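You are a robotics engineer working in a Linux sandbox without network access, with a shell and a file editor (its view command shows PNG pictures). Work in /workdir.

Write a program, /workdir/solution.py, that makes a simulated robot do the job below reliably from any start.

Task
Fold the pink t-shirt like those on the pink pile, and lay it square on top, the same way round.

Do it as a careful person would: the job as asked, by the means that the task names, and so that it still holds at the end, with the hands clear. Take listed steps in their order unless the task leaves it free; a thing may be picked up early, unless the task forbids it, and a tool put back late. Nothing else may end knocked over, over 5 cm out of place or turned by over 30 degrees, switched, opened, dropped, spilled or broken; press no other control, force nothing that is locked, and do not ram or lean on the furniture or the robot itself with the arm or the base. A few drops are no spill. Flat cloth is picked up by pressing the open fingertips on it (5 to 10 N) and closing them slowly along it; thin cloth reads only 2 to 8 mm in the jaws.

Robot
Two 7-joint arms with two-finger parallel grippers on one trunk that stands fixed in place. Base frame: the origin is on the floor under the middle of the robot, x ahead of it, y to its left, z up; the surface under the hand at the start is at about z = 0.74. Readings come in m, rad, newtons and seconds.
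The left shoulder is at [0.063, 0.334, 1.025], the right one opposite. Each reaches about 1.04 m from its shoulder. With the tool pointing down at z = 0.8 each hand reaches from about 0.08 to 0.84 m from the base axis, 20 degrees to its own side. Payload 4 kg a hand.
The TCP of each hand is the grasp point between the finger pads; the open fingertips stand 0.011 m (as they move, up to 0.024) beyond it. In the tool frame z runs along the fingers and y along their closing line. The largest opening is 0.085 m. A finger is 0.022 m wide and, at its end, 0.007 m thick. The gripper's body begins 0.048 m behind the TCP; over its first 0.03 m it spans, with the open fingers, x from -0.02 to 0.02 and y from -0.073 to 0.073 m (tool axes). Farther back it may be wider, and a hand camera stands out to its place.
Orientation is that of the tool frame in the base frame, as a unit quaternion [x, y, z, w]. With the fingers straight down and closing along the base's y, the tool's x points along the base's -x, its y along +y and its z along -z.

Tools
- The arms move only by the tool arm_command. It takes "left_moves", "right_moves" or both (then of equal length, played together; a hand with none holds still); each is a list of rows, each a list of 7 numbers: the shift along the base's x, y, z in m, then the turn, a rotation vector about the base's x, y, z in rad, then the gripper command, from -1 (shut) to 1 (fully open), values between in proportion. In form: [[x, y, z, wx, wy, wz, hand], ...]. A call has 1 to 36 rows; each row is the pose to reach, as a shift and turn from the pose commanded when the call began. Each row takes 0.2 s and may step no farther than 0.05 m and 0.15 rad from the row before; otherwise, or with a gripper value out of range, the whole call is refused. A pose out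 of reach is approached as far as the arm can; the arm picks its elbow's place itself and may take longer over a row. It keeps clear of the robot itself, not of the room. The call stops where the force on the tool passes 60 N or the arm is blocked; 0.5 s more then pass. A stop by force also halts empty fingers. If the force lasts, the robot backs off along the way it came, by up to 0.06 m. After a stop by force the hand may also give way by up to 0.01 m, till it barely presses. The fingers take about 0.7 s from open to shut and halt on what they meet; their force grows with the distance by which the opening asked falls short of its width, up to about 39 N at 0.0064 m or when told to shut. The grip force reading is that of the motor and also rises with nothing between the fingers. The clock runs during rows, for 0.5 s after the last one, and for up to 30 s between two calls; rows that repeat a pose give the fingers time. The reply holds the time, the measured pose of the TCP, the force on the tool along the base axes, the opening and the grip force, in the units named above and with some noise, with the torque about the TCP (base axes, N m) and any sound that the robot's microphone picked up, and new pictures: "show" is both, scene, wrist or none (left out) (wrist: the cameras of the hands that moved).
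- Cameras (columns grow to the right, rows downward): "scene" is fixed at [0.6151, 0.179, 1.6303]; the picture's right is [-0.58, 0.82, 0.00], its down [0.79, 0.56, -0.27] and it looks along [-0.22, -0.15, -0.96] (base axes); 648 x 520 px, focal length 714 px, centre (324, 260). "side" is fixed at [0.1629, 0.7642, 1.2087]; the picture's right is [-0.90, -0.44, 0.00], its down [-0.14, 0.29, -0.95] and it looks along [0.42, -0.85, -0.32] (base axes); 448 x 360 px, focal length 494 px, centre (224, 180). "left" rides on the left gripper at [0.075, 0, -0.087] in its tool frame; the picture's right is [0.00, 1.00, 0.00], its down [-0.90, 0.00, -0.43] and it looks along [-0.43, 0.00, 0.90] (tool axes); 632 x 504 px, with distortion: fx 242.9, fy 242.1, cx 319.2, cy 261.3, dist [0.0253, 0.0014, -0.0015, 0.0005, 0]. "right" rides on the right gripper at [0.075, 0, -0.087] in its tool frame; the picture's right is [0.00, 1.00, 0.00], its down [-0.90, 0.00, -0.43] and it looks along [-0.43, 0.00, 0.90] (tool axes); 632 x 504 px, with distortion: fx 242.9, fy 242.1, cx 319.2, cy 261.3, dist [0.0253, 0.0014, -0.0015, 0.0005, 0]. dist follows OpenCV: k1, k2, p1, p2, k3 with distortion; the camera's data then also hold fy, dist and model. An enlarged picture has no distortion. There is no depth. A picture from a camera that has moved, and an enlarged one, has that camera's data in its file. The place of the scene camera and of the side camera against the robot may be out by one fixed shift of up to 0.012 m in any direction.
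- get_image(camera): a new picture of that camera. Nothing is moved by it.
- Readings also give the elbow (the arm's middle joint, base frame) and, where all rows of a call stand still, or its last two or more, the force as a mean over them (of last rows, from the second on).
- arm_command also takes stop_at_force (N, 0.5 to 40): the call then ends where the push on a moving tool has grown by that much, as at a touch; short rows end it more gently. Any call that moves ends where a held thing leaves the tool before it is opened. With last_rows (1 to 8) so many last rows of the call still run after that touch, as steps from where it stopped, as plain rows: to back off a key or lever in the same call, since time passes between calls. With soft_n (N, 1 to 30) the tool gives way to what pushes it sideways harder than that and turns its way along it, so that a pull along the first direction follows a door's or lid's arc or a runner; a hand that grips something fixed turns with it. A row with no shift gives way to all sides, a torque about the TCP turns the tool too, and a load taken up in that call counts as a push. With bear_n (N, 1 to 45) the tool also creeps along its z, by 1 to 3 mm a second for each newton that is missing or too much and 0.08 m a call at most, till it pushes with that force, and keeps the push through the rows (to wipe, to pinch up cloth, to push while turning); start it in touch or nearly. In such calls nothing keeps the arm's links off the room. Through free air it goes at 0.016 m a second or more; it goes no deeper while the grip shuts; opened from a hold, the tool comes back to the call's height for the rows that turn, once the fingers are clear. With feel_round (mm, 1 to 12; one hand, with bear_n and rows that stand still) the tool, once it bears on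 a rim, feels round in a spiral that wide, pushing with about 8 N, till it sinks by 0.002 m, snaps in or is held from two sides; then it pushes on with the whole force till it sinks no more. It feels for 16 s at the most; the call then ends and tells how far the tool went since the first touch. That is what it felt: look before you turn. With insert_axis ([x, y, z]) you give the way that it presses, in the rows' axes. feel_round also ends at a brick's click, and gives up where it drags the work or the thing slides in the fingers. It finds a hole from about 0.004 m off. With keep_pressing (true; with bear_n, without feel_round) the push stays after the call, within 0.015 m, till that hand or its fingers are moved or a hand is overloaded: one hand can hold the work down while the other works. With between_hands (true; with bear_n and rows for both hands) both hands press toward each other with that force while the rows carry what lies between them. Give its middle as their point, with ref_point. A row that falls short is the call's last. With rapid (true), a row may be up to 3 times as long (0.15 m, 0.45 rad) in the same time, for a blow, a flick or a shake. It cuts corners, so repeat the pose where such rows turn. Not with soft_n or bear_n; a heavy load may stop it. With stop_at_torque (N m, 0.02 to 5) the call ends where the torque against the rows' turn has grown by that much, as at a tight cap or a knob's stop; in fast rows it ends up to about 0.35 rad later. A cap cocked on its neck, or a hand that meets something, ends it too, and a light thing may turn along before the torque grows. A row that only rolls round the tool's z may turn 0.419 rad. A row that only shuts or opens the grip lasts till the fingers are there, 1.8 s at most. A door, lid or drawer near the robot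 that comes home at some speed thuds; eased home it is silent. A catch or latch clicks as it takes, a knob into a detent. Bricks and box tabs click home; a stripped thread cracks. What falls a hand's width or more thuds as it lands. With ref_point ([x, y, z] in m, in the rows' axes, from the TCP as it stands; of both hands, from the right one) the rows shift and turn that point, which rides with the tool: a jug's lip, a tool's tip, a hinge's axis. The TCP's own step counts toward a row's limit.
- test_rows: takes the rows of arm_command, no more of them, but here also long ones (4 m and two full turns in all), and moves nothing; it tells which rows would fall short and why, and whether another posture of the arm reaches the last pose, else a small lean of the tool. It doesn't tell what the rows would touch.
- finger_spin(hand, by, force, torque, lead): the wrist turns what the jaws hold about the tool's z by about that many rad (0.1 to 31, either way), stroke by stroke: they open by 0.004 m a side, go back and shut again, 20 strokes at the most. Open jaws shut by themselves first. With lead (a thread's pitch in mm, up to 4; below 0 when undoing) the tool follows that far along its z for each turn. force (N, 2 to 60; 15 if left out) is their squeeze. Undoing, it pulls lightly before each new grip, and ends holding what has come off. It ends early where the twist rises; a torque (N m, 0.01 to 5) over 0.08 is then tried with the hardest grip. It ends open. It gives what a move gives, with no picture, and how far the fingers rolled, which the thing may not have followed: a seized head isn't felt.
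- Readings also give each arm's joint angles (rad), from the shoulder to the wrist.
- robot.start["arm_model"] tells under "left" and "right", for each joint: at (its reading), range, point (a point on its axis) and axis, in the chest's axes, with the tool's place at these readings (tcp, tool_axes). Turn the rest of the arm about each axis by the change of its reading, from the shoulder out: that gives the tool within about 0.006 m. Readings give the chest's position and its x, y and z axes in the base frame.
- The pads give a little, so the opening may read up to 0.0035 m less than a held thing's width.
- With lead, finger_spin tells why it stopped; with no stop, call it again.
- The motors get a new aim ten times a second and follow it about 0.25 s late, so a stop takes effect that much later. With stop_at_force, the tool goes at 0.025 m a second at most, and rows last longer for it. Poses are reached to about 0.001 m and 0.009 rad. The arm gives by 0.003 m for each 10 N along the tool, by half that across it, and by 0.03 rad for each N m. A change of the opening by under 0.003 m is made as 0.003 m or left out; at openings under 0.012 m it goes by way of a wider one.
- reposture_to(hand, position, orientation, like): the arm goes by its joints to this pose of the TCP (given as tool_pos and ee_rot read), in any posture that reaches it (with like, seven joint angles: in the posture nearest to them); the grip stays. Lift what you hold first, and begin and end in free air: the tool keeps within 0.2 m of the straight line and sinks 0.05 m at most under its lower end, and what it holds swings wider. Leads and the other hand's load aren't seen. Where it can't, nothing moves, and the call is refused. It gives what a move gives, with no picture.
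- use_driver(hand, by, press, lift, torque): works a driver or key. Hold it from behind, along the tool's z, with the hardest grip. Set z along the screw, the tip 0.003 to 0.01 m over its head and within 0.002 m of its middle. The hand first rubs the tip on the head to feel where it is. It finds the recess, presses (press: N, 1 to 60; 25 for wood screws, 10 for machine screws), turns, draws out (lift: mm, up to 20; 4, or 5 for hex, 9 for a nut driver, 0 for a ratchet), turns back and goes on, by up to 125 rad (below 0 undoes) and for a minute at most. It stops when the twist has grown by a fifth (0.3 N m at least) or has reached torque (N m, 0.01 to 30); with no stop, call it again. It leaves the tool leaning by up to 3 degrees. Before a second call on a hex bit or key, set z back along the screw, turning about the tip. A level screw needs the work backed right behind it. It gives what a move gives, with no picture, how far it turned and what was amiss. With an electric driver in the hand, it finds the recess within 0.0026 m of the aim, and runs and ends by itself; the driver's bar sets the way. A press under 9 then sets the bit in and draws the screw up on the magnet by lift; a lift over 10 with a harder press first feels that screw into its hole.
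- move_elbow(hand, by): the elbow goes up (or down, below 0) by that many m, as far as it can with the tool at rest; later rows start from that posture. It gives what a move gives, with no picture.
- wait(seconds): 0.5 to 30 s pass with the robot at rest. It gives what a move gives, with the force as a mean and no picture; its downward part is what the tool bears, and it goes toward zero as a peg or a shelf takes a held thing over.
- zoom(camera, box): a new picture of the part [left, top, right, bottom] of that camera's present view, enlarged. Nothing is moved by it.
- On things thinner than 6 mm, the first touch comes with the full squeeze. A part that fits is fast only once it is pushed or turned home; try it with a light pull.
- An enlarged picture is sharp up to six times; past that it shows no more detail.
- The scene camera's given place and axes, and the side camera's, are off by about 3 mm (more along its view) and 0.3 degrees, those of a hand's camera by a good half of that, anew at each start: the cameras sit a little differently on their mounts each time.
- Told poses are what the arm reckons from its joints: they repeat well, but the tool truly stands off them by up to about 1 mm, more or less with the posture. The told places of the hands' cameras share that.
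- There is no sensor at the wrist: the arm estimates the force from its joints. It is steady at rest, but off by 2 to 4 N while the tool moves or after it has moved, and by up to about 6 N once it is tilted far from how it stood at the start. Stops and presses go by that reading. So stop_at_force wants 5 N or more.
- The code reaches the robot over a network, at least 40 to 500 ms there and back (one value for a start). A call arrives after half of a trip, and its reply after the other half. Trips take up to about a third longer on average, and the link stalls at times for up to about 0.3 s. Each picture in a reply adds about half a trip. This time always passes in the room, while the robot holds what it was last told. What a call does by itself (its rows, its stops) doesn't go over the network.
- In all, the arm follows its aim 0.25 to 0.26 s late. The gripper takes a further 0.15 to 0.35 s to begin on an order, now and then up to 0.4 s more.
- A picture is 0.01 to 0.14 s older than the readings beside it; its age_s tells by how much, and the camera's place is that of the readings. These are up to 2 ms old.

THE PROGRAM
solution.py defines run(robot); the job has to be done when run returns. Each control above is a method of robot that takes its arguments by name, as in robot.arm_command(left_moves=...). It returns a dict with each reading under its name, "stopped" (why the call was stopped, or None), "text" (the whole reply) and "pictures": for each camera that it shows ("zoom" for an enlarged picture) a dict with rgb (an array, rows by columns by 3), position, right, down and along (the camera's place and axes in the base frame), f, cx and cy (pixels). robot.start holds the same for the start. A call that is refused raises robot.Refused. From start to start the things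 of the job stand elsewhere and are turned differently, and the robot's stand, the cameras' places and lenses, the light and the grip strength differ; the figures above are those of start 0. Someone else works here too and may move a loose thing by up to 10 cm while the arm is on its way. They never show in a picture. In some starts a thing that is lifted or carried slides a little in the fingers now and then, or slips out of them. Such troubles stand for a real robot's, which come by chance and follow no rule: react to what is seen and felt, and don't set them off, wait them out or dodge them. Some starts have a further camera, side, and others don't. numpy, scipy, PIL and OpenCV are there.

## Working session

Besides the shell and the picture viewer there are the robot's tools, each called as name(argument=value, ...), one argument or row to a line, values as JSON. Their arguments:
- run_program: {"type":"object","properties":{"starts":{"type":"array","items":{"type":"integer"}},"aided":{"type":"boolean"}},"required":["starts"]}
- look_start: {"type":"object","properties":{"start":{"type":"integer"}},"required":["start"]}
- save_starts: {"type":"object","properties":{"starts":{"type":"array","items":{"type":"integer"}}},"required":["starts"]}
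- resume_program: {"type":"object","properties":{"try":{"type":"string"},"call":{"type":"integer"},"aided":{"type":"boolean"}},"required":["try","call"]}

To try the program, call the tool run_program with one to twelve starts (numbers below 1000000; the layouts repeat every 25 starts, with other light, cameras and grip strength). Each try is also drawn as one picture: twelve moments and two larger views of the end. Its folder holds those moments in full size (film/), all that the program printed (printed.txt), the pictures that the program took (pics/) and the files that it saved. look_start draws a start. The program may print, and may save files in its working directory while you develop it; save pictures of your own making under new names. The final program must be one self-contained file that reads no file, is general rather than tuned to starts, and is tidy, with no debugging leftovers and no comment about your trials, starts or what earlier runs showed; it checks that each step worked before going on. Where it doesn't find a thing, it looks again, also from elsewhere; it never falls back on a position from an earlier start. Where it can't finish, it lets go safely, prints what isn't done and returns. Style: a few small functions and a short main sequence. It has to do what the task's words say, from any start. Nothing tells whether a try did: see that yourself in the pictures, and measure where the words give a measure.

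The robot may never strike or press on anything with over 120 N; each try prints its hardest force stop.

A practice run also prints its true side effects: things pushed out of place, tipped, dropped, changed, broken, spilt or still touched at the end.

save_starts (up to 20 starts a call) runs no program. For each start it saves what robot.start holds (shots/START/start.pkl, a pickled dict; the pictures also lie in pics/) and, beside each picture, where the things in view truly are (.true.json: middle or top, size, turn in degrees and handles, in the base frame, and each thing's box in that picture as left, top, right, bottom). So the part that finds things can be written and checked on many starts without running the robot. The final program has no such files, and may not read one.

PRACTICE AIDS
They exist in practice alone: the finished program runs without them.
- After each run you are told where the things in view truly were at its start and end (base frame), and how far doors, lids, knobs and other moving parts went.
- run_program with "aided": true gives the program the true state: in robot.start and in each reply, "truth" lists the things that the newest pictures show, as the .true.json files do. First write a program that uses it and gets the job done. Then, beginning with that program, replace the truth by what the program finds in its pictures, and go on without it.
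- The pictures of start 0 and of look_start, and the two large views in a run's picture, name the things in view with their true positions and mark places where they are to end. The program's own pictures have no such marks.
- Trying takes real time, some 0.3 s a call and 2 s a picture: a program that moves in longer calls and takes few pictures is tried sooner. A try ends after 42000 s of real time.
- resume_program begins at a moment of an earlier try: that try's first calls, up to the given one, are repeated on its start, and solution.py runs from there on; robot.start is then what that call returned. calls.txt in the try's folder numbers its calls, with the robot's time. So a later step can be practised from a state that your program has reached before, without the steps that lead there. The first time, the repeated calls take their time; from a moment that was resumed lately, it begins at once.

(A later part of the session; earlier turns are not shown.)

```bash
cd /workdir && cat dev/p_task.py
```

```text
# ---------------------------------------------------------------- the job

OUTLINE, SHOULDERS, HEM = both_halves(PATTERN), both_halves(PATTERN[:8]), PATTERN[9] * [(1, 1), (-1, 1)]
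LENGTH = -PATTERN[-1, 1]
TRAIL, PULL = 1.7, 0.12


def views_of(target, height=0.36):
    """A view pose for each hand, on its own side of the target and with its camera toward the other."""
    for apart in np.arange(0.18, 0.5, 0.04):
        poses = {hand: view_pose(hand, target + (0, SIDE[hand] * apart), height, -SIDE[hand] * np.pi / 2)
                 for hand in HANDS}
        if gaps_between(*(arm_shape(hand, pose)[1] for hand, pose in poses.items()))[0, 0] > 0.06:
            break
    return poses


def nearer_hand(point):
    return min(HANDS, key=lambda hand: distance(hand, point))


def share(one, other):
    """Which hands take two points with the least stretch."""
    return min((HANDS, HANDS[::-1]), key=lambda hands: distance(hands[0], one) ** 4 + distance(hands[1], other) ** 4)


def strain(hand, point, easy=0.68):
    far = distance(hand, point)
    return 10 * (np.maximum(0, far - easy) ** 2 + np.maximum(0, 0.36 - far) ** 2)


def direction(frame, way):
    return unit(placed(frame, way) - frame[:2])


def turned(vector, by):
    return np.linalg.norm(vector) * heading(angle(vector) + by)


def folded_outline(sides):
    """The t-shirt's outline with these of its sides folded in."""
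    shoulder, hem = V['shoulder'] + 0.003, V['hem'] + 0.003
    narrow = np.vstack([PATTERN[:4], (shoulder, np.interp(shoulder, *PATTERN[:7].T)), (hem, -LENGTH), PATTERN[-1]])
    left, right = (narrow if side in sides else PATTERN for side in (-1, 1))
    return np.vstack([left[::-1] * (-1, 1), right])


class Job:
    def __init__(self, robot):
        self.arms = Arms(robot)
        self.pile = self.home = self.table = self.view = self.shirt = None
        self.on_pile, self.last_held = False, []

    # Looking

    def look_down(self, hand, target, height):
        """One hand's picture of a target, with the other hand out of the way."""
        return self.arms.pictures({hand: view_pose(hand, target, height), OTHER[hand]: rest_pose(OTHER[hand])})[0]

    def survey(self, shift):
        """Find the table, the pile and the t-shirt."""
        pictures = []
        for x, y, height in ((0.5, 0.3, 0.48), (0.78, 0.35, 0.45)):
            pictures += self.arms.pictures({h: view_pose(h, np.array([x, y * SIDE[h] + shift]), height) for h in HANDS})
        if self.pile is None:
            self.table = find_table(pictures)
            rough = find_folded(View(pictures, TABLE + 0.03))
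            close, patch = self.look_down(nearer_hand(rough), rough[:2], 0.3), polygon(placed(rough, rectangle(FOLDED)))
            aside = max(pictures, key=lambda p: from_above(p, TABLE)[1][patch].min()
                        * min(0.25, np.linalg.norm((p['position'] - close['position'])[:2])))
            top = height_of_print([close, aside], rough)
            self.pile = np.array([*find_folded(View([close], top)), top])
            log('pile', self.pile, 'table', cells_of(self.table).min(axis=0), cells_of(self.table).max(axis=0))
        self.make_out(pictures)
        self.piece_together([self.look_down('left', cells_of(self.shirt).mean(axis=0), 0.4)])

    def find_pile(self):
        """Look at the pile anew, if need be from elsewhere."""
        for shift, height in (((0, 0), 0.3), ((0.05, -0.05), 0.4), ((-0.05, 0.05), 0.4)):
            view = View([self.look_down(nearer_hand(self.pile), self.pile[:2] + shift, height)], self.pile[3])
            view.cloth &= polygon(placed(self.pile, rectangle(FOLDED + 0.24)))
            with contextlib.suppress(Setback):
                self.pile[:3] = find_folded(view)
                log('pile', self.pile)
                return
        raise Setback('the pile is not in sight')

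    def make_out(self, pictures, z=TABLE + 0.005):
        """Tell the t-shirt from the pile, which is looked for again if the pictures show table in its place."""
        top = View(pictures, self.pile[3])
        if area(polygon(placed(self.pile, rectangle(FOLDED - 0.03))) & top.seen & ~top.cloth) > 0.002:
            with contextlib.suppress(Setback):
                self.find_pile()
        self.view = View(pictures, z, self.pile)
        self.shirt = largest(self.view.cloth & (depth_in(self.table) > -0.08))
        if area(self.shirt) < 0.003:
            raise Setback('the t-shirt is not in sight')

    def piece_together(self, pictures, z=TABLE + 0.005):
        """Make out the t-shirt, with more pictures from elsewhere while part of it is out of sight."""
        for _ in range(3):
            self.make_out(pictures, z)
            cut = (self.shirt & ndimage.binary_dilation(~self.view.seen, iterations=2)
                   & ~polygon(placed(self.pile, rectangle(FOLDED + 0.16))))
            if not cut.any():
                return
            pictures = pictures + self.arms.pictures(views_of(cells_of(largest(cut)).mean(axis=0)))

    def look(self, target, height=0.36, z=TABLE + 0.005):
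        self.piece_together(self.arms.pictures(views_of(target, height)), z)

    def room(self):
        """For each cell, the distance to the table's edge or to the pile."""
        return depth_in(self.table & ~polygon(placed(self.pile, rectangle(FOLDED + 0.04))))

    def middle_of_work(self):
        """The free place on the table that is most convenient for both hands."""
        spots = np.array([(x, y) for x in np.arange(0.5, 0.7, 0.02) for y in np.arange(-0.4, 0.45, 0.02)])
        cost = 10 * np.maximum(0, 0.25 - lookup(self.room(), spots)) + np.linalg.norm(spots - (0.55, 0.05), axis=1)
        return spots[np.argmin(cost)]

    # Spreading

    def hold(self, points, turn=0.0, lean=(0, 0)):
        """Poses that hold the cloth at these points, the hands turned by an angle from how they stand."""
        return choose({hand: hold_options(hand, point, self.arms.pose[hand][3] + turn, lean)
                       for hand, point in points.items()})

    def hang_and_lay(self, ends, way, turn, hanging, drag):
        """Lift the cloth till it hangs, turn it, and draw it down along a heading till the hands are at their ends."""
        now, final = np.mean([self.arms.pose[hand][:3] for hand in HANDS], axis=0), np.mean(list(ends.values()), axis=0)
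        begin, top = final - heading(way) * (hanging + drag), TABLE + hanging + 0.03

        def at(middle, z, part=1.0):
            return self.hold({hand: np.array([*(middle + turned(end - final, turn * (part - 1))), z])
                              for hand, end in ends.items()}, turn * part)

        rising = [at(now[:2] + (begin - now[:2]) * part ** 2, now[2] + (top + 0.03 - now[2]) * min(1, 1.4 * part), part)
                  for part in (0.3, 0.65, 1)]
        laying = [at(begin + (final - begin) * part, TABLE + (top - TABLE) * height + 0.012)
                  for part, height in ((0.25, 0.76), (0.6, 0.36), (0.9, 0.04), (1, 0))]
        self.arms.carry(*rising, speed=0.35, pause=1)
        self.arms.carry(*laying)
        self.arms.release()

    def trail(self, middle, turn):
        """Hang the t-shirt from the left hand, trail it over the table, and take its lowest point with the right."""
        arms, way, begin = self.arms, heading(TRAIL), middle + (0.05, -0.15)
        arms.carry({'left': shifted(arms.pose['left'], 0.1 * UP)},
                   self.hold({'left': np.array([*begin, TABLE + 0.55])}, turn), speed=0.4)
        end = np.array([*(begin + 0.58 * way), TABLE + 0.13])
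        arms.carry({**self.hold({'left': end}), 'right': view_pose('right', begin + 0.15 * way, 0.4)})
        strip = largest(View([arms.robot.get_image(camera='right')['pictures']['right']], pile=self.pile).cloth)
        if area(strip) < 0.003:
            raise Setback('the end of the hanging t-shirt is not in sight')
        cells = cells_of(strip)
        tip = cells[np.argmin(cells @ way)]
        inward = unit(cells[np.linalg.norm(cells - tip, axis=1) < 0.04].mean(axis=0) - tip)
        log('far end', tip, inward)
        arms.pinch({'right': choose({'right': pinch_options('right', tip + 0.02 * inward, angle(inward)),
                                     'left': [(0, arms.pose['left'])]})['right']}, inward)

    def lay_across(self, middle):
        """Draw the cloth out between both hands, short of taut, and lay it down toward the robot."""
        arms = self.arms
        line = (arms.pose['left'] - arms.pose['right'])[:3]
        gap = min(np.linalg.norm(line), 0.47)
        points = {h: np.array([middle[0] + 0.1, middle[1] + SIDE[h] * gap / 2, TABLE + 0.3]) for h in HANDS}
        arms.carry({h: shifted(arms.pose[h], 0.06 * UP) for h in HANDS},
                   self.hold(points, wrap(np.pi / 2 - angle(line))), speed=0.35)
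        if gap < 0.46:
            taut = not arms.move({h: shifted(arms.pose[h], (0, SIDE[h] * (0.47 - gap) / 2, 0)) for h in HANDS},
                                 speed=0.05, stop_at_force=6)
            gap = np.linalg.norm((arms.pose['left'] - arms.pose['right'])[:3]) - 0.03 * taut
        log('gap', gap)
        near = max(0.38, cells_of(self.table)[:, 0].min() + 0.06)
        ends = {h: np.array([near, middle[1] + SIDE[h] * gap / 2]) for h in HANDS}
        self.hang_and_lay(ends, np.pi, 0, 0.3, 0.08)
        self.last_held = list(ends.values())

    def shake_out(self):
        """Lay the t-shirt down by an end that was not held last and the end farthest from it."""
        arms, middle, room = self.arms, self.middle_of_work(), self.room()
        tips = protrusions(self.shirt) + [(cells_of(self.shirt).mean(axis=0), 0.0)]
        tip, way = min(tips, key=lambda found: (lookup(room, found[0][None])[0] < 0.025,
                                                any(np.linalg.norm(found[0] - held) < 0.09 for held in self.last_held)))
        tip, turn = tip - 0.016 * heading(way), np.clip(wrap(TRAIL + 1.05 - way), -1, 1)
        log('middle', middle, 'tip', tip, way, turn)
        if distance('left', tip) > 0.88:
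            self.fetch(tip, TABLE)
        else:
            arms.go({'right': rest_pose('right')})
            arms.pinch(choose({'left': pinch_options('left', tip, way + np.pi / 2, then=turn)}), -heading(way))
            self.trail(middle, turn)
            self.lay_across(middle)
        self.look(middle)

    def plan_flat(self, points, spots, hanging):
        """The frame in which to lay the t-shirt, so that it has room and all is in reach, and the hands for its spots."""
        room, best = self.room(), (np.inf,)
        edge = np.vstack([spaced(OUTLINE, 0.04)[0], (0, -LENGTH / 2)])
        pairs = np.array([[(0.25 * side, -0.16), (0.16 * side, -0.455)] for side in (-1, 1)]
                         + [[(-0.085, -0.03), (0.085, -0.03)], [(-0.15, -0.46), (0.15, -0.46)]])
        middles = np.array([(x, y) for x in np.arange(0.42, 0.73, 0.01) for y in np.arange(-0.4, 0.45, 0.02)])
        for way in np.radians(np.arange(-30, 31, 10)):
            frame = np.array([*(heading(way) * LENGTH / 2), way])
            ends, common = placed(frame, spots + (0, PULL)), 0
            for weight, margin, laid in ((30, 0.035, edge), (10, 0.005, edge + (0, PULL))):
                common += weight * np.maximum(0, margin - lookup(room, middles[:, None] + placed(frame, laid)).min(axis=1))
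            for one, other in placed(frame, pairs):
                common += np.min([strain(a, middles + one) + strain(b, middles + other) for a, b in (HANDS, HANDS[::-1])], 0)
            for left in (0, 1):
                cost = common.copy()
                for line in (ends[left] - ends[1 - left], points[left] - points[1 - left]):
                    cost += 2 * max(0, abs(wrap(angle(line) - np.pi / 2)) - 1.2)
                for hand, k in zip(HANDS, (left, 1 - left)):
                    begins = middles + ends[k] - heading(way) * (hanging + 0.05)
                    cost += strain(hand, points[k]) + strain(hand, middles + ends[k]) + strain(hand, begins, 0.8)
                    cost += 5 * np.maximum(0, 0.36 - begins[:, 0]) + 20 * np.maximum(0, distance(hand, begins) - 0.97)
                if cost.min() < best[0]:
                    best = cost.min(), frame + (*middles[np.argmin(cost)], 0), HANDS[::-1] if left else HANDS
        log('plan', *best)
        return best[1:]

    def hang_by_shoulders(self, frame):
        """Hang the t-shirt by its shoulders and lay it on its front, a little beyond the frame that is returned."""
        grip = PATTERN[5] - (0.005, -0.003)
        outward = [direction(frame, (side * 0.5, 0.87)) for side in (-1, 1)]
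        points = np.array([edge_near(self.shirt, placed(frame, grip * (side, 1)), out) - 0.008 * out
                           for side, out in zip((-1, 1), outward)])
        spots = (grip - (0.016, 0.005)) * np.array([(-1, 1), (1, 1)]) * (-1 if shows_front(self.view, frame) else 1, 1)
        hanging = LENGTH + spots[0, 1] - 0.02
        flat, hands = self.plan_flat(points, spots, hanging)
        ends, points = dict(zip(hands, placed(flat, spots + (0, PULL)))), dict(zip(hands, points))
        turn = np.subtract(*(wrap(angle(at['left'] - at['right']) - np.pi / 2) for at in (ends, points)))
        log('shoulder hang', spots[0], 'turn', turn)
        self.arms.pinch(choose({h: pinch_options(h, points[h], angle(out), then=turn) for h, out in zip(hands, outward)}),
                        -heading(frame[2]))
        self.hang_and_lay(ends, flat[2], turn, hanging, 0.05)
        self.last_held = []
        self.look(placed(flat, (0, PULL - LENGTH / 2)))
        return flat

    def pull_hem(self, flat):
        """Drag the t-shirt by its hem into its frame, which unrolls what is tucked under at the collar."""
        along, outward = heading(flat[2]), [direction(flat, (side, -1)) for side in (1, -1)]
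        points = np.array([farthest(self.shirt, corner, out, 0.14) - 0.024 * out
                           for corner, out in zip(placed(flat, HEM + (0, PULL)), outward)])
        log('hem', within(flat, points))
        if np.linalg.norm(points[0] - points[1]) < 0.24:
            return
        pull = max(0.04, (points.mean(axis=0) - placed(flat, (0, 0.017 - LENGTH))) @ along - 0.008)
        points = dict(zip(share(*points), points))
        self.arms.pinch(choose({h: pinch_options(h, point, flat[2]) for h, point in points.items()}), along)
        self.arms.carry(*(self.hold({h: np.array([*(point - by * along), TABLE + z]) for h, point in points.items()})
                          for by, z in ((0.02, 0.02), (pull - 0.015, 0.02), (pull, 0.012))), speed=0.12)
        self.arms.release()
        self.look(placed(flat, (0, -LENGTH / 2)))

    def spread(self):
        """Hang and lay the t-shirt, each time by the best ends that show, till it lies flat on its front."""
        for _ in range(10):
            frame, error = fit_outline(self.shirt, SHOULDERS)
            whole = fit_outline(self.shirt, OUTLINE, 0.02, frame)[0]
            log('state', frame, error, area(self.shirt), matches(self.shirt, whole, HEM), shows_front(self.view, frame))
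            if error > 0.0075:
                self.shake_out()
            elif (area(self.shirt) < 0.95 * area(polygon(placed(whole, OUTLINE))) or matches(self.shirt, whole, HEM) < 0.6
                  or shows_front(self.view, frame) or abs(whole[2]) > 0.8):
                self.pull_hem(self.hang_by_shoulders(frame))
            else:
                return whole
        raise Setback('the t-shirt would not lie flat')

    # Folding

    def fold(self, points, creases, way, arc, land, pitch, comb):
        """Take two points of an edge over their creases, which are square to the fold's direction."""
        def path(grips, behind):
            ways, cost = [], 0
            for part, height in ((0.15, 0.6), (0.5, 1), (0.8, 0.7), (1, 0)):
                options = {}
                for hand, crease in zip(hands, creases):
                    grip = grips[hand]
                    free = (crease - grip[:2]) @ way - behind
                    spot = [*(grip[:2] + (behind + 2 * free) * part * way), TABLE + land + height * max(0, min(arc, 0.8 * free) - land)]
                    options[hand] = hold_options(hand, spot, grip[3], grip[4:6] - way * (pitch + grip[4:6] @ way) * part)
                poses, more = cheapest(options)
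                ways, cost = ways + [poses], cost + more / 4
            return ways, cost

        plans = []
        for hands in (HANDS, HANDS[::-1]):
            grips, cost = cheapest({hand: pinch_options(hand, point, angle(way), askew=3) for hand, point in zip(hands, points)})
            plans.append((cost + path(grips, PINCH / 2)[1], grips, hands))
        _, grips, hands = min(plans, key=lambda plan: plan[0])
        self.arms.pinch(grips, way, sweep=True)
        ways = path(self.arms.pose, 0)[0]
        log('fold', *self.arms.pose.values(), *ways[-1].values())
        self.arms.carry(*ways, speed=0.15)
        self.arms.release(onward=way if comb else None)

    def fold_sides(self, frame):
        """Fold each side with its sleeve on to the back, a little farther at the hem; returns the t-shirt's frame."""
        for folded in ((1,), (1, -1)):
            side = folded[-1]
            out, along = direction(frame, (side, 0)), heading(frame[2])
            cuff = farthest(self.shirt, placed(frame, (side * 0.25, -0.16)), out, 0.13)
            sleeve = edge_near(self.shirt, cuff - 0.025 * along, out)
            hem = edge_near(self.shirt, placed(frame, (side * 0.125, -LENGTH)), -along)
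            corner, flank = (edge_near(self.shirt, hem + 0.04 * out + up * along, out) for up in (0.025, 0.07))
            log('side', side, within(frame, [cuff, sleeve, hem, corner, flank]))
            creases = placed(frame, (side * V['shoulder'], 0)), flank - (HEM[0, 0] - V['hem']) * out
            self.fold([sleeve - 0.005 * out, corner - 0.003 * out], creases, -out, 0.11, 0.018, 0.9, V['comb_side'])
            self.look(placed(frame, (0, -LENGTH / 2)))
            frame, error = fit_outline(self.shirt, folded_outline(folded), 0.02, frame)
            log('frame', frame, error, *box_around(self.shirt, frame[2]))
            if error > 0.012:
                raise Setback('a side of the t-shirt did not fold in')
        return frame

    def fold_half(self, frame):
        """Fold the hem up to the collar; returns the direction in which the fold faces."""
        along = heading(frame[2])
        middle = np.mean([edge_near(self.shirt, placed(frame, (side * V['hem'], 0.04 - LENGTH)), direction(frame, (side, 0)))
                          for side in (-1, 1)], axis=0) - 0.04 * along
        points = [edge_near(self.shirt, middle + 0.068 * direction(frame, (side, 0)), -along) + 0.008 * along for side in (-1, 1)]
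        self.fold(points, placed(frame, [(0, V['crease'] - LENGTH / 2)] * 2), along, 0.15, 0.028, 0.5, V['comb_half'])
        self.look(placed(frame, (0, -LENGTH / 4)), 0.33, TABLE + 0.015)
        return frame[2] + np.pi

    def packet(self, way):
        """The frame of the folded t-shirt, headed for its fold, and the points to take it by there."""
        packet, size = box_around(self.shirt, way)
        log('packet', packet, size, area(self.shirt) / size.prod())
        if np.abs(size - FOLDED - (0, 0.01)).max() > 0.04:
            raise Setback('the folded t-shirt is not of the size of those on the pile')
        out = heading(packet[2])
        return packet, np.array([edge_near(self.shirt, placed(packet, (across, size[1] / 2)), out) - V['bite'] * out
                                 for across in (-0.074, 0.074)])

    # Stacking

    def swing_round(self, way):
        """Drag the folded t-shirt by its fold through the first part of the turn that it needs."""
        packet, points = self.packet(way)
        room, spots, plans = self.room(), within(packet, points), []

        def frame_at(turn):
            pivot = placed(packet, (-0.1 * np.sign(turn), 0))
            return np.array([*(pivot + turned(packet[:2] - pivot, turn)), packet[2] + turn])

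        for turn in (-1.9, -1.6, -1.3, 1.3, 1.6, 1.9):
            end, rest = frame_at(turn), wrap(self.pile[2] - packet[2] - turn)
            grips, cost = cheapest({h: pinch_options(h, p, packet[2], then=turn, askew=3) for h, p in zip(HANDS[::-1], points)})
            cost += cheapest({h: hold_options(h, [*p, TABLE + 0.02], grips[h][3] + turn) for h, p in zip(HANDS[::-1], placed(end, spots))})[1]
            cost += cheapest({h: pinch_options(h, p, end[2], then=rest, askew=3) for h, p in zip(HANDS, placed(end, spots))})[1]
            cost += 30 * max(0, 0.03 - lookup(room, placed(end, rectangle(FOLDED))).min()) + 0.3 * abs(rest)
            plans.append((cost, turn, grips))
        _, turn, grips = min(plans, key=lambda plan: plan[0])
        log('swing', turn, np.array([plan[0] for plan in plans]))
        self.arms.pinch(grips, -heading(packet[2]), sweep=True)
        spots = {hand: within(packet, self.arms.pose[hand][:2]) for hand in HANDS}
        self.arms.carry(*(self.hold({h: np.array([*placed(frame_at(turn * part), spots[h]), TABLE + z]) for h in HANDS}, turn * part)
                          for part, z in ((0.08, 0.025), (0.25, 0.03), (0.5, 0.03), (0.75, 0.03), (0.92, 0.025), (1, 0.015))), speed=0.15)
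        self.arms.release()
        self.look(frame_at(turn)[:2], 0.33, TABLE + 0.015)
        return packet[2] + turn

    def spin_round(self, way):
        packet, _ = self.packet(way)
        hand, arms = nearer_hand(packet), self.arms
        spot = packet[:2] - max(0, distance(hand, packet) - 0.69) * heading(azimuth(hand, packet))
        turn = 2.1 + self.pile[2] / 2
        pose = np.array([*spot, TABLE + 0.08, azimuth(hand, spot) - turn / 2, 0, 0, OPEN])
        log('spin', turn)
        arms.go({hand: pose, OTHER[hand]: rest_pose(OTHER[hand])})
        arms.move({hand: shifted(pose, -0.06 * UP)})
        arms.play({hand: [arms.pose[hand]] * 6}, bear_n=6)
        arms.move({hand: arms.pose[hand] + (0, 0, 0, turn, 0, 0, 0)}, bear_n=6)
        arms.move({hand: shifted(arms.pose[hand], 0.08 * UP)})
        self.look(spot, 0.33, TABLE + 0.015)
        return packet[2] + turn

    def push_pile(self, by):
        """Slide the pile sideways, to its left for a positive distance, with the spread fingers of the right hand."""
        arms, way = self.arms, direction(self.pile, (-np.sign(by), 0))

        def at(travel, z=TABLE + 0.006):
            point = self.pile[:2] + way * (travel - FOLDED[0] / 2 - 0.014)
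            yaw = azimuth('right', point) + wrap(angle(-way) - azimuth('right', point))
            return choose({'right': [(abs(lean - 0.5 * (by < 0)), np.array([
                *(point - way * 0.013 * np.sin(lean)), z - 0.013 * np.cos(lean) + 0.011 * abs(np.sin(lean)), yaw,
                *(lean * way), OPEN])) for lean in np.arange(-0.6, 1, 0.05)]})

        log('push', by)
        arms.go({'left': rest_pose('left'), **at(-0.03, TABLE + 0.14)})
        if not arms.move(at(-0.03)) or not arms.move(at(abs(by) / 2), at(abs(by)), at(abs(by) - 0.03), speed=0.1):
            raise Setback('the pile would not slide')
        arms.move(at(abs(by) - 0.04, TABLE + 0.14))
        self.pile[:2] += abs(by) * way

    def bring_pile(self):
        """Slide the pile into the left hand's reach, if it is not."""
        self.find_pile()
        by = next((by for by in np.arange(0, 0.4, 0.01) if distance('left', placed(self.pile, (-0.08 - by, 0.15))) < 0.97), 0.3)
        if by > 0:
            self.home = self.pile[:2].copy()
            self.push_pile(by)
            self.find_pile()

    def return_pile(self):
        if self.home is not None:
            self.push_pile(-within(self.pile, self.home)[0])
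            self.home = None
            self.look_down('right', self.pile[:2], 0.33)

    def stack(self, way):
        """Hang the folded t-shirt by its fold and lay it on the pile, hem down."""
        arms, along, level = self.arms, heading(self.pile[2]), self.pile[3] + 0.01
        packet, points = self.packet(way)
        turn = wrap(self.pile[2] - packet[2])
        arms.pinch(choose({h: pinch_options(h, p, packet[2], then=turn, askew=3) for h, p in zip(HANDS, points)}),
                   -heading(packet[2]), sweep=True)
        spots = {hand: within(packet, arms.pose[hand][:2]) * (1, 0) for hand in HANDS}
        now, hanging = np.mean([arms.pose[hand][:2] for hand in HANDS], axis=0), FOLDED[1] - 0.025
        end, over = placed(self.pile, (0, 0.016 - FOLDED[1] / 2)), now - 0.08 * heading(packet[2])
        begin, top = end + (hanging + V['drag']) * along, level + hanging + 0.035

        def at(middle, z, part, lean=0.0):
            frame = np.array([*middle, packet[2] + turn * part])
            return self.hold({h: np.array([*placed(frame, spots[h]), z]) for h in HANDS}, turn * part, lean * along)

        rising = [at(now, TABLE + 0.08, 0)] + [at(over + (begin - over) * part, top - 0.02 * (part == 0), part)
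                                               for part in (0, 0.25, 0.5, 0.75, 1)]
        laying = [at(begin + (end - begin) * part, level + (top - level) * height + 0.02, 1, V['lay'] * lean)
                  for part, height, lean in ((0.25, 0.74, 0.3), (0.6, 0.35, 0.7), (0.9, 0.06, 1), (1, 0, 1))]
        log('stack', turn)
        self.on_pile = True
        arms.carry(*rising, speed=0.2, pause=2)
        snap(arms.robot)
        arms.carry(*laying, speed=0.15)
        arms.release()

    def check_stack(self):
        """The t-shirt has to lie within the pile's edges, with its print on top and in the middle."""
        self.arms.pictures(views_of(self.pile[:2] + (0, 0.1), 0.36))
        view = View([self.look_down(nearer_hand(self.pile), self.pile[:2], 0.33)], self.pile[3] + 0.02)
        cloth = largest(view.cloth & polygon(placed(self.pile, rectangle(FOLDED + 0.2))))
        if area(view.printed & cloth) < 4e-4:
            raise Setback('the front of the t-shirt does not show on the pile')
        edge, printed = (within(self.pile, cells) for cells in (contour(cloth), cells_of(view.printed & cloth)))
        log('check', edge.min(axis=0), edge.max(axis=0), printed.mean(axis=0), area(cloth), area(view.printed & cloth))

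    # Recovering

    def put_down(self):
        """Trail whatever the hands hold on to the free part of the table, and take them clear."""
        arms = self.arms
        holding = [hand for hand in HANDS if arms.holds(hand)]
        for hand in HANDS:
            if hand not in holding:
                arms.release([hand])
                with contextlib.suppress(Setback):
                    arms.go({hand: rest_pose(hand)})
        if holding:
            now, middle = np.mean([arms.pose[hand][:2] for hand in holding], axis=0), self.middle_of_work()
            spots = (*now, TABLE + 0.4), (*(middle + (0.08, -0.1)), TABLE + 0.4), (*(middle + (-0.05, 0.15)), TABLE + 0.04)
            arms.move(*(self.hold({h: np.array(spot) + (*(arms.pose[h][:2] - now), 0) for h in holding}) for spot in spots))
            self.on_pile, self.last_held = False, [arms.pose[hand][:2] for hand in holding]
            arms.release(holding)

    def fetch(self, point, z):
        """Take the t-shirt by any point to the free part of the table."""
        hand = nearer_hand(point)
        self.arms.go({OTHER[hand]: rest_pose(OTHER[hand])})
        self.arms.pinch(choose({hand: pinch_options(hand, point, azimuth(hand, point) + np.pi / 2, z)}))
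        self.put_down()

    def clear_pile(self):
        if self.on_pile:
            self.on_pile = False
            with contextlib.suppress(Setback):
                self.fetch(self.pile[:2], self.pile[3] + 0.005)


def attempt(job, shift):
    job.return_pile()
    job.clear_pile()
    job.survey(shift)
    way = job.fold_half(job.fold_sides(job.spread()))
    way = job.swing_round(way) if V['turn'] == 'hop' else job.spin_round(way)
    job.bring_pile()
    job.stack(way)
    job.check_stack()
    job.return_pile()


def run(robot):
    job = Job(robot)
    for shift in (0, 0.1):
        try:
            attempt(job, shift)
            print('The t-shirt lies folded on the pile.')
            break
        except Setback as setback:
            print('Setback:', setback)
            log('setback', setback)
            job.put_down()
    else:
        print('Not done: the t-shirt does not lie neatly folded on the pile.')
    job.put_down()
```

```bash
cd /workdir && cat dev/p_motion.py
```

```text
# ---------------------------------------------------------------- moving
# A pose is x, y, z of the shut fingertips, the heading of the hand's camera, the lean of the fingers toward
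# x and y, and the opening.

TIP = 0.0245
ELBOW = 13


def rotation(pose):
    return (Rotation.from_rotvec(pose[..., [5, 4, 3]] * (1, -1, 0)) * Rotation.from_rotvec(pose[..., 3:4] * UP)
            * Rotation.from_quat([1, 0, 0, 0]))


def tcp(pose):
    return pose[:3] - TIP * rotation(pose).apply(UP)


def shifted(pose, by=(0, 0, 0), opening=None):
    return np.array([*(pose[:3] + by), *pose[3:6], pose[6] if opening is None else opening])


def azimuth(hand, point):
    return angle(np.asarray(point[:2]) - SHOULDER[hand][:2])


def distance(hand, point):
    return np.linalg.norm(np.asarray(point)[..., :2] - SHOULDER[hand][:2], axis=-1)


def arm_shape(hand, poses):
    """For each pose, the reach that is left (below zero if out of reach) and balls that enclose the arm, elbow up."""
    poses = np.atleast_2d(poses)
    x, y, z = np.moveaxis(rotation(poses).as_matrix(), 2, 0)
    tip, shoulder = poses[:, :3], SHOULDER[hand]
    wrist = tip - (TIP + WRIST_TO_TCP) * z
    span = np.linalg.norm(wrist - shoulder, axis=1)
    rise = np.arcsin((wrist - shoulder)[:, 2] / span) + np.arccos(
        np.clip((UPPER_ARM ** 2 + span ** 2 - FOREARM ** 2) / (2 * UPPER_ARM * span), -1, 1))
    elbow = shoulder + UPPER_ARM * np.c_[(heading(angle((wrist - shoulder).T)) * np.cos(rise)).T, np.sin(rise)]
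    bend = np.arccos(np.clip(np.sum((wrist - elbow) * z, axis=1) / FOREARM, -1, 1))
    balls = [(tip - 0.03 * z, 0.02 + poses[:, 6] / 2), (tip - 0.11 * z + 0.075 * x, 0.035),
             (tip - 0.2 * z + 0.05 * x, 0.045)]
    balls += [(tip - 0.09 * z + side * y, 0.035) for side in (-0.035, 0.035)]
    balls += [(tip - back * z, 0.05) for back in (0.15, 0.21, 0.27)]
    balls += [(p, 0.052) for p in (*np.linspace(wrist, elbow, 6), *np.linspace(elbow, shoulder, 6)[1:4])]
    balls += [(np.broadcast_to(shoulder, tip.shape), 0.09)]
    return (np.min([0.72 - span, span - 0.25, (1.95 - bend) * 0.3, (1.42 - rise) * 0.2], axis=0),
            np.stack([np.c_[middle, np.broadcast_to(radius, len(poses))] for middle, radius in balls], axis=1))


def gaps_between(left, right):
    """The clearance of each shape of one arm from each shape of the other."""
    left, right = left[:, None, :, None], right[None, :, None, :]
    return np.min(np.linalg.norm(left[..., :3] - right[..., :3], axis=-1) - left[..., 3] - right[..., 3], axis=(2, 3))


def cheapest(options):
    """Of the (cost, pose) options of each hand, the best that are in reach and keep the arms apart, and their cost."""
    short = {}
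    for hand, listed in options.items():
        costs, poses = map(np.array, zip(*listed))
        slack, balls = arm_shape(hand, poses)
        costs = costs + 200 * np.maximum(0, 0.008 - slack)
        best = np.argsort(costs)[:80]
        short[hand] = costs[best], poses[best], balls[best]
    if len(short) == 1:
        return {hand: short[hand][1][0]}, short[hand][0][0]
    left, right = short['left'], short['right']
    total = left[0][:, None] + right[0] + 60 * np.maximum(0, 0.035 - gaps_between(left[2], right[2]))
    i, j = np.unravel_index(np.argmin(total), total.shape)
    return {'left': left[1][i], 'right': right[1][j]}, total[i, j]


def choose(options):
    return cheapest(options)[0]


def pinch_options(hand, point, closing, z=TABLE, opening=PINCH, then=0.0, askew=1.0):
    """Poses with both fingertips on the surface, leaving the wrist room for a turn; askew or leaning ones cost."""
    options = []
    for turn in np.arange(-1.5, 1.51, 0.15):
        for flip in (0, np.pi, -np.pi):
            roll = wrap(closing + np.pi / 2 + turn - azimuth(hand, point), np.pi) + flip
            yaw, most = azimuth(hand, point) + roll, max(abs(roll), abs(roll + then))
            for lean in np.arange(-0.4, 0.95, 0.1) if most < 2.45 else ():
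                back = 0.011 * np.cos(lean) * np.clip(lean / 0.3, -1, 1)
                pose = [*(point + back * heading(yaw)), z + 0.011 * abs(np.sin(lean)), yaw, *(lean * heading(yaw))]
                options.append((askew * abs(turn) + 0.6 * abs(lean) + 0.1 * most, np.array([*pose, opening])))
    return options


def hold_options(hand, point, yaw, lean=(0, 0), opening=0.0):
    """Poses with the fingertips at a point; departing from the lean that is asked for costs."""
    out = heading(azimuth(hand, point))
    yaw = azimuth(hand, point) + np.clip(yaw - azimuth(hand, point), -2.5, 2.5)
    return [(np.hypot(more, aside), np.array([*point, yaw, *(lean + more * out - aside * np.array([0, SIDE[hand]])),
                                              opening]))
            for more in np.arange(-0.6, 1.7, 0.1) for aside in (-0.6, -0.3, 0, 0.2, 0.4)]


def view_pose(hand, target, height=0.4, yaw=None):
    """A pose from which the hand's camera has the target in the middle of what the fingers leave free."""
    out = heading(azimuth(hand, target))
    yaw = angle(out) if yaw is None else yaw
    return choose({hand: [(abs(lean), np.array([*(target[:2] - out * height * np.tan(lean)), TABLE + height, yaw,
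                                                *(lean * out), OPEN])) for lean in np.arange(-0.4, 1, 0.05)]})[hand]


def rest_pose(hand):
    return np.array([0.42, 0.62 * SIDE[hand], 1.08, 0.6 * SIDE[hand], 0, 0, OPEN])


class Arms:
    """Both arms, moved through poses in the base frame."""

    def __init__(self, robot):
        self.robot, self.reply = robot, robot.start
        self.pose = {hand: self.measured(hand, self.reply[hand + '_grip_width']) for hand in HANDS}

    def measured(self, hand, opening):
        turn = Rotation.from_quat(self.reply[hand + '_ee_rot'])
        z = turn.apply(UP)
        lean = unit(z[:2]) * np.arccos(np.clip(-z[2], -1, 1))
        yaw = angle((Rotation.from_rotvec([-lean[1], lean[0], 0]) * turn).apply([1, 0, 0]))
        tip = self.reply[hand + '_tool_pos'] + TIP * z
        unwound = azimuth(hand, tip) - SIDE[hand] * self.reply[hand + '_joint angles'][6]
        return np.array([*tip, unwound + wrap(yaw - unwound), *lean, opening])

    def holds(self, hand):
        return self.pose[hand][6] == 0 and 0.0008 < self.reply[hand + '_grip_width'] < 0.02

    def play(self, rows, **options):
        """One call through a pose per row; tells whether it ran to its end."""
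        moves = {}
        for hand, poses in rows.items():
            start, back = tcp(self.pose[hand]), rotation(self.pose[hand]).inv()
            moves[hand + '_moves'] = [np.r_[tcp(p) - start, (rotation(p) * back).as_rotvec(),
                                            np.clip(2 * p[6] / OPEN - 1, -1, 1)].tolist() for p in poses]
        self.reply = self.robot.arm_command(**moves, **options)
        for hand, poses in rows.items():
            reached = self.measured(hand, poses[-1][6])
            astray = np.linalg.norm(reached[:3] - poses[-1][:3]) > 0.005
            self.pose[hand] = reached if astray or self.reply['stopped'] or 'bear_n' in options else poses[-1]
        return not self.reply['stopped']

    def move(self, *ways, speed=0.22, pause=0, **options):
        """Through way points, each a pose for one hand or both, at about that speed."""
        rapid = speed > 0.23
        last = {hand: self.pose[hand] for way in ways for hand in way}
        rows = {hand: [] for hand in last}
        for way in ways:
            goal = {**last, **way}
            count = max(max(np.linalg.norm((goal[h] - last[h])[:3]) / (0.2 * speed),
                            (abs(goal[h][3] - last[h][3]) + np.linalg.norm((goal[h] - last[h])[4:6]))
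                            / (0.25 if rapid else 0.14), 1) for h in last)
            for hand in last:
                rows[hand] += list(np.linspace(last[hand], goal[hand], int(np.ceil(count)) + 1)[1:])
            last = goal
        for hand in last:
            rows[hand] += [last[hand]] * pause
        if rapid:
            options['rapid'] = True
        return all(self.play({hand: poses[first:first + 36] for hand, poses in rows.items()}, **options)
                   for first in range(0, len(rows[hand]), 36))

    def carry(self, *ways, **options):
        """Move with cloth in the fingers, and check that it stayed there."""
        holding = [hand for hand in HANDS if self.pose[hand][6] == 0]
        if not self.move(*ways, **options) or not all(map(self.holds, holding)):
            raise Setback('the t-shirt slipped or caught on the way')

    def clearance(self, ways):
        """The least gap between the arms on their way through way points."""
        last, gaps = self.pose, []
        for way in ways:
            goal = {**last, **way}
            gaps += list(np.diag(gaps_between(*(arm_shape(h, np.linspace(last[h], goal[h], 10))[1] for h in HANDS))))
            last = goal
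        return min(gaps)

    def straighten(self, hand):
        """Take an arm whose joints have run to their ends back to its rest, elbow up."""
        self.move({hand: shifted(self.pose[hand], max(0, TABLE + 0.25 - self.pose[hand][2]) * UP)})
        try:
            self.reply = self.robot.reposture_to(
                hand=hand, position=tcp(rest_pose(hand)).tolist(), orientation=rotation(rest_pose(hand)).as_quat().tolist(),
                like=[*self.robot.start[hand + '_joint angles'][:6], 0.0])
        except self.robot.Refused:
            return
        self.pose[hand] = self.measured(hand, self.pose[hand][6])

    def go(self, poses):
        """Take empty hands to poses in free air, and lift an elbow that has swung aside."""
        for attempt in range(3):
            orders = [[poses]] + [[{h: poses[h]} for h in hands if h in poses] for hands in (HANDS, HANDS[::-1])]
            self.move(*max(orders, key=lambda ways: min(0.02, self.clearance(ways))), speed=0.5)
            for hand in poses:
                off = arm_shape(hand, self.pose[hand])[1][0, ELBOW, :3] - self.reply[hand + '_elbow']
                if np.linalg.norm(off) > 0.13 and off[2] > 0.02:
                    self.reply = self.robot.move_elbow(hand=hand, by=off[2] + 0.02)
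            astray = [hand for hand, pose in poses.items() if np.linalg.norm((self.pose[hand] - pose)[:3]) > 0.02]
            if not astray:
                return
            for hand in astray if attempt == 1 else ():
                self.straighten(hand)
        raise Setback('a hand did not get where it was sent')

    def pinch(self, poses, inward=(0, 0), sweep=False):
        """Press the open fingertips on the cloth and close them inward along it, farther in where they get nothing."""
        self.go({hand: shifted(pose, 0.08 * UP) for hand, pose in poses.items()})
        for _ in range(3):
            if not self.move(*({hand: shifted(pose, height * UP) for hand, pose in poses.items()}
                               for height in (0.03, 0.006))):
                raise Setback('a hand met something on its way down')
            rows = {}
            for hand in poses:
                pose, closing = self.pose[hand], heading(self.pose[hand][3] + np.pi / 2)
                shift = np.array([*(closing * (closing @ inward) * PINCH / 2), 0])
                rows[hand] = [pose] * 2 + [shifted(pose, part * shift, 0) for part in ((0.1, 0.5, 1, 1) if sweep else (0,))]
            self.play(rows, bear_n=7)
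            poses = {hand: pose for hand, pose in poses.items() if not self.holds(hand)}
            if not poses:
                return
            self.move({hand: shifted(pose, 0.03 * UP) for hand, pose in poses.items()})
            poses = {hand: shifted(pose, (*(0.012 * np.array(inward)), 0)) for hand, pose in poses.items()}
        raise Setback('the fingers closed on nothing')

    def release(self, hands=HANDS, onward=None):
        """Open the fingers and draw them out along their length, or onward over the edge that they held."""
        opened = {hand: shifted(self.pose[hand], opening=0.035) for hand in hands}
        self.move(opened)
        steps = [{hand: 0.04 * (UP - rotation(pose).apply(UP)) for hand, pose in opened.items()}]
        if onward is not None:
            steps = [{hand: np.array([*(ahead * onward), up]) for hand in hands} for ahead, up in ((0.04, 0.012), (0.05, 0.07))]
        self.move(*(choose({hand: hold_options(hand, pose[:3] + step[hand], pose[3], pose[4:6], pose[6])
                            for hand, pose in opened.items()}) for step in steps))

    def pictures(self, poses):
        self.go(poses)
        return [self.robot.get_image(camera=hand)['pictures'][hand] for hand in poses]
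```

```bash
cd /workdir && cat dev/p_vision.py
```

```text
# ---------------------------------------------------------------- seeing

def to_cell(points):
    return (np.asarray(points) - ORIGIN) / CELL


def cells_of(mask):
    return np.argwhere(mask) * CELL + ORIGIN


def lookup(field, points):
    return ndimage.map_coordinates(field, np.moveaxis(to_cell(points), -1, 0), order=1, mode='nearest')


def polygon(corners):
    mask = np.zeros(GRID, np.uint8)
    return cv2.fillPoly(mask, [np.round(to_cell(corners)[:, ::-1] * 8).astype(np.int32)], 1, shift=3) > 0


def depth_in(mask):
    """Distance to the mask's edge, positive inside."""
    inside, outside = (cv2.distanceTransform(m.astype(np.uint8), cv2.DIST_L2, 5) for m in (mask, ~mask))
    return np.where(mask, inside - 0.5, 0.5 - outside).clip(-500, 500) * CELL


def largest(mask):
    labels, count = ndimage.label(mask)
    return labels == 1 + np.argmax(np.bincount(labels.ravel())[1:]) if count else mask


def contour(mask):
    chains, _ = cv2.findContours(mask.astype(np.uint8), cv2.RETR_EXTERNAL, cv2.CHAIN_APPROX_NONE)
    return max(chains, key=len)[:, 0, ::-1] * CELL + ORIGIN


def area(mask):
    return mask.sum() * CELL ** 2


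def from_above(picture, z):
    """A hand camera's picture laid on the plane at height z, and how well it shows each cell."""
    axes = np.array([picture['right'], picture['down'], picture['along']], np.float32)
    cells = np.moveaxis(np.indices(GRID), 0, -1) * CELL + ORIGIN
    rays = (np.dstack([cells, np.full(GRID, z)]) - picture['position']).astype(np.float32)
    x, y, depth = np.moveaxis(rays @ axes.T, -1, 0)
    x, y = (np.clip(v / np.maximum(depth, 1e-3), -3, 3) for v in (x, y))
    k1, k2, p1, p2, k3 = picture.get('dist', np.zeros(5))
    r2 = x * x + y * y
    radial = 1 + r2 * (k1 + r2 * (k2 + r2 * k3))
    column = picture['cx'] + picture['f'] * (x * radial + 2 * p1 * x * y + p2 * (r2 + 2 * x * x))
    row = picture['cy'] + picture.get('fy', picture['f']) * (y * radial + p1 * (r2 + 2 * y * y) + 2 * p2 * x * y)
    clear_of_fingers = y < 0.13
    seen = (depth > 0.05) & (column > 2) & (column < picture['rgb'].shape[1] - 3) & (row > 2) & clear_of_fingers
    rgb = cv2.remap(picture['rgb'].astype(np.float32), column.astype(np.float32), row.astype(np.float32),
                    cv2.INTER_LINEAR)
    return cv2.GaussianBlur(rgb, (0, 0), 0.7), seen * np.abs(rays[..., 2]) / np.linalg.norm(rays, axis=2)


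def pinkness(rgb):
    return (rgb[..., 0] + rgb[..., 2] - 2 * rgb[..., 1]) / (rgb.sum(axis=-1) + 30)


def hidden_by(pile, eye, z):
    """The cells at height z that the pile (x, y, heading, top) covers for an eye."""
    base = placed(pile, rectangle(FOLDED + 0.04))
    top = eye[:2] + (base - eye[:2]) * (eye[2] - z) / (eye[2] - pile[3])
    return polygon(cv2.convexHull(np.vstack([base, top]).astype(np.float32))[:, 0])


class View:
    """Where pink cloth lies, pieced together from pictures."""

    def __init__(self, pictures, z=TABLE + 0.005, pile=None):
        best, self.pink = np.zeros(GRID), np.zeros(GRID, bool)
        for picture in pictures:
            rgb, quality = from_above(picture, z)
            if pile is not None:
                quality[hidden_by(pile, picture['position'], z)] = 0
            self.pink = np.where(quality > best, pinkness(rgb) > 0.115, self.pink)
            best = np.maximum(best, quality)
        self.seen = best > 0
        self.cloth = ndimage.binary_opening(ndimage.binary_fill_holes(self.pink))
        self.printed = self.cloth & ~self.pink


def find_table(pictures):
    """The convex patch of table colour around the pink things."""
    found = np.zeros(GRID, bool)
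    for picture in pictures:
        rgb, quality = from_above(picture, TABLE)
        away = -depth_in(ndimage.binary_opening((pinkness(rgb) > 0.115) & (quality > 0), iterations=4))
        around = (away > 0.02) & (away < 0.05) & (quality > 0)
        if around.any():
            ratio = rgb / np.median(rgb[around], axis=0)
            smooth = ndimage.gaussian_gradient_magnitude(np.log(rgb.sum(axis=2) + 10), 2) < 0.02
            alike = (ratio.min(axis=2) > 0.6) & (np.ptp(ratio, axis=2) < 0.16) & smooth & (quality > 0)
            labels, _ = ndimage.label(ndimage.binary_opening(alike, iterations=3))
            votes = np.bincount(labels[around], minlength=2)[1:]
            found |= ndimage.binary_dilation(labels == 1 + np.argmax(votes), iterations=3)
    if not found.any():
        raise Setback('the table is not in sight')
    return polygon(cv2.convexHull(cells_of(found).astype(np.float32))[:, 0])


def misfit(depth, points, normals):
    """How far each point of an outline lies from a cloth's edge that faces the same way."""
    return np.max([np.abs(lookup(depth, points + normals * by) + by) for by in (-0.008, 0.008)], axis=0)


def outline_cost(depth, frames, points, normals, tolerance):
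    """For each frame, the mean misfit of an outline that is laid in it."""
    frames = np.atleast_2d(frames)
    turns = np.array([[np.sin(frames[:, 2]), -np.cos(frames[:, 2])], heading(frames[:, 2])])
    spots, faces = (np.einsum('pi,ijf->fpj', v, turns) for v in (points, normals))
    return np.minimum(misfit(depth, spots + frames[:, None, :2], faces), tolerance).mean(axis=1)


def fit_outline(mask, corners, tolerance=0.015, near=None):
    """The frame that lays an outline best on the mask's edge, anywhere or near a given frame, and its mean misfit."""
    depth, (points, normals) = depth_in(mask), spaced(corners, 0.008)
    guesses = [near]
    if near is None:
        edge = np.vstack([chain[::4, 0, ::-1] for chain in cv2.findContours(
            mask.astype(np.uint8), cv2.RETR_EXTERNAL, cv2.CHAIN_APPROX_NONE)[0]]) * CELL + ORIGIN
        facing = angle([-lookup(slope, edge) for slope in np.gradient(ndimage.gaussian_filter(depth, 4))])
        frames = np.array([(*(spot - placed(np.array([0, 0, turn]), point)), turn)
                           for spot, face in zip(edge, facing) for point, normal in zip(points[::7], normals[::7])
                           for turn in face - angle(normal) + np.pi / 2 + np.array([-0.1, 0.1])])
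        guesses = frames[np.argsort(outline_cost(depth, frames, points[::3], normals[::3], tolerance))[:16]]
    steps = np.vstack([np.zeros(3), np.diag([0.008, 0.008, 0.04])])
    best = min((optimize.minimize(lambda frame: outline_cost(depth, frame, points, normals, tolerance)[0], guess,
                                  method='Nelder-Mead', options={'initial_simplex': guess + steps, 'xatol': 3e-4})
                for guess in guesses), key=lambda fit: fit.fun)
    return np.array([*best.x[:2], wrap(best.x[2])]), best.fun


def box_around(mask, way=0.0):
    """The frame and size of the least rectangle around a mask, headed as nearly as can be along a direction."""
    middle, size, turn = cv2.minAreaRect(cells_of(mask).astype(np.float32))
    quarters = np.round(wrap(way - np.radians(turn + 90)) / (np.pi / 2))
    return (np.array([*middle, wrap(np.radians(turn + 90) + quarters * np.pi / 2)]),
            np.array(size[::-1] if quarters % 2 else size) + CELL)


def find_folded(view):
    """The frame of a folded t-shirt, headed for its collar: the print lies away from that."""
    if area(view.cloth) > 0.03:
        frame, error = fit_outline(view.cloth, rectangle(np.full(2, FOLDED.mean())), 0.02)
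        core = (depth_in(view.cloth) > 0.07) & polygon(placed(frame, rectangle(FOLDED - 0.08)))
        mask = view.cloth & (depth_in(core) > -0.078)
        if error < 0.014 and area(view.printed & mask) > 4e-4:
            return box_around(mask, angle(box_around(mask)[0][:2] - cells_of(view.printed & mask).mean(axis=0)))[0]
    raise Setback('the pile is not in sight')


def height_of_print(pictures, frame):
    """The height at which two pictures agree on the print inside a frame."""
    patch = polygon(placed(frame, rectangle(FOLDED - 0.05)))
    low, high = TABLE, TABLE + 0.1
    for _ in range(2):
        heights = np.linspace(low, high, 9)
        scores = [np.corrcoef([pinkness(from_above(p, z)[0][patch]) for p in pictures])[0, 1] for z in heights]
        z = heights[np.argmax(scores)]
        low, high = z - 0.01, z + 0.01
    return z


def protrusions(mask):
    """Tips that stand out of a heap, with their headings; those set off by notches, as a sleeve is, come first."""
    beyond = -depth_in(depth_in(mask) > min(0.035, 0.8 * depth_in(mask).max())) - 0.035
    notches = (depth_in(depth_in(mask) > -0.04) > 0.042) & ~mask
    labels, count = ndimage.label(mask & (beyond > 0.004))
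    found = []
    for part in (labels == label for label in range(1, count + 1)):
        if area(part) > 1e-4:
            cells, out = cells_of(part), beyond[part]
            tip, root = cells[out > out.max() - 0.006].mean(axis=0), cells[out < out.min() + 0.004].mean(axis=0)
            root = root if np.linalg.norm(tip - root) > 0.005 else cells_of(mask).mean(axis=0)
            found.append((area(part) * (area(notches & (depth_in(part) > -0.03)) + 2e-5), tip, angle(tip - root)))
    return [(tip, way) for _, tip, way in sorted(found, key=lambda f: -f[0])]


def farthest(mask, near, way, radius):
    """The point of the mask's edge, within a radius of a place, that lies farthest along a direction."""
    edge = contour(mask)
    edge = edge[np.linalg.norm(edge - near, axis=1) < radius]
    if not len(edge):
        raise Setback('a corner of the t-shirt is not where it belongs')
    return edge[np.argmax(edge @ way)]


def edge_near(mask, point, way):
    """Where the mask's edge crosses the line through a point, going along a direction."""
    steps = np.arange(-0.05, 0.05, 0.001)
    inside = lookup(mask.astype(float), point + steps[:, None] * way) > 0.5
    if not inside.any():
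        raise Setback('an edge of the t-shirt is not where it belongs')
    return point + steps[inside].max() * way


def shows_front(view, frame):
    return area(view.printed & polygon(placed(frame, rectangle(np.array([0.16, 0.13])) + (0, -0.14)))) > 4e-4


def matches(mask, frame, corners):
    """The share of a stretch of the outline that lies on the mask's edge."""
    points, normals = spaced(corners, 0.004)
    return np.mean(misfit(depth_in(mask), placed(frame, points), placed(frame, normals) - frame[:2]) < 0.015)
```

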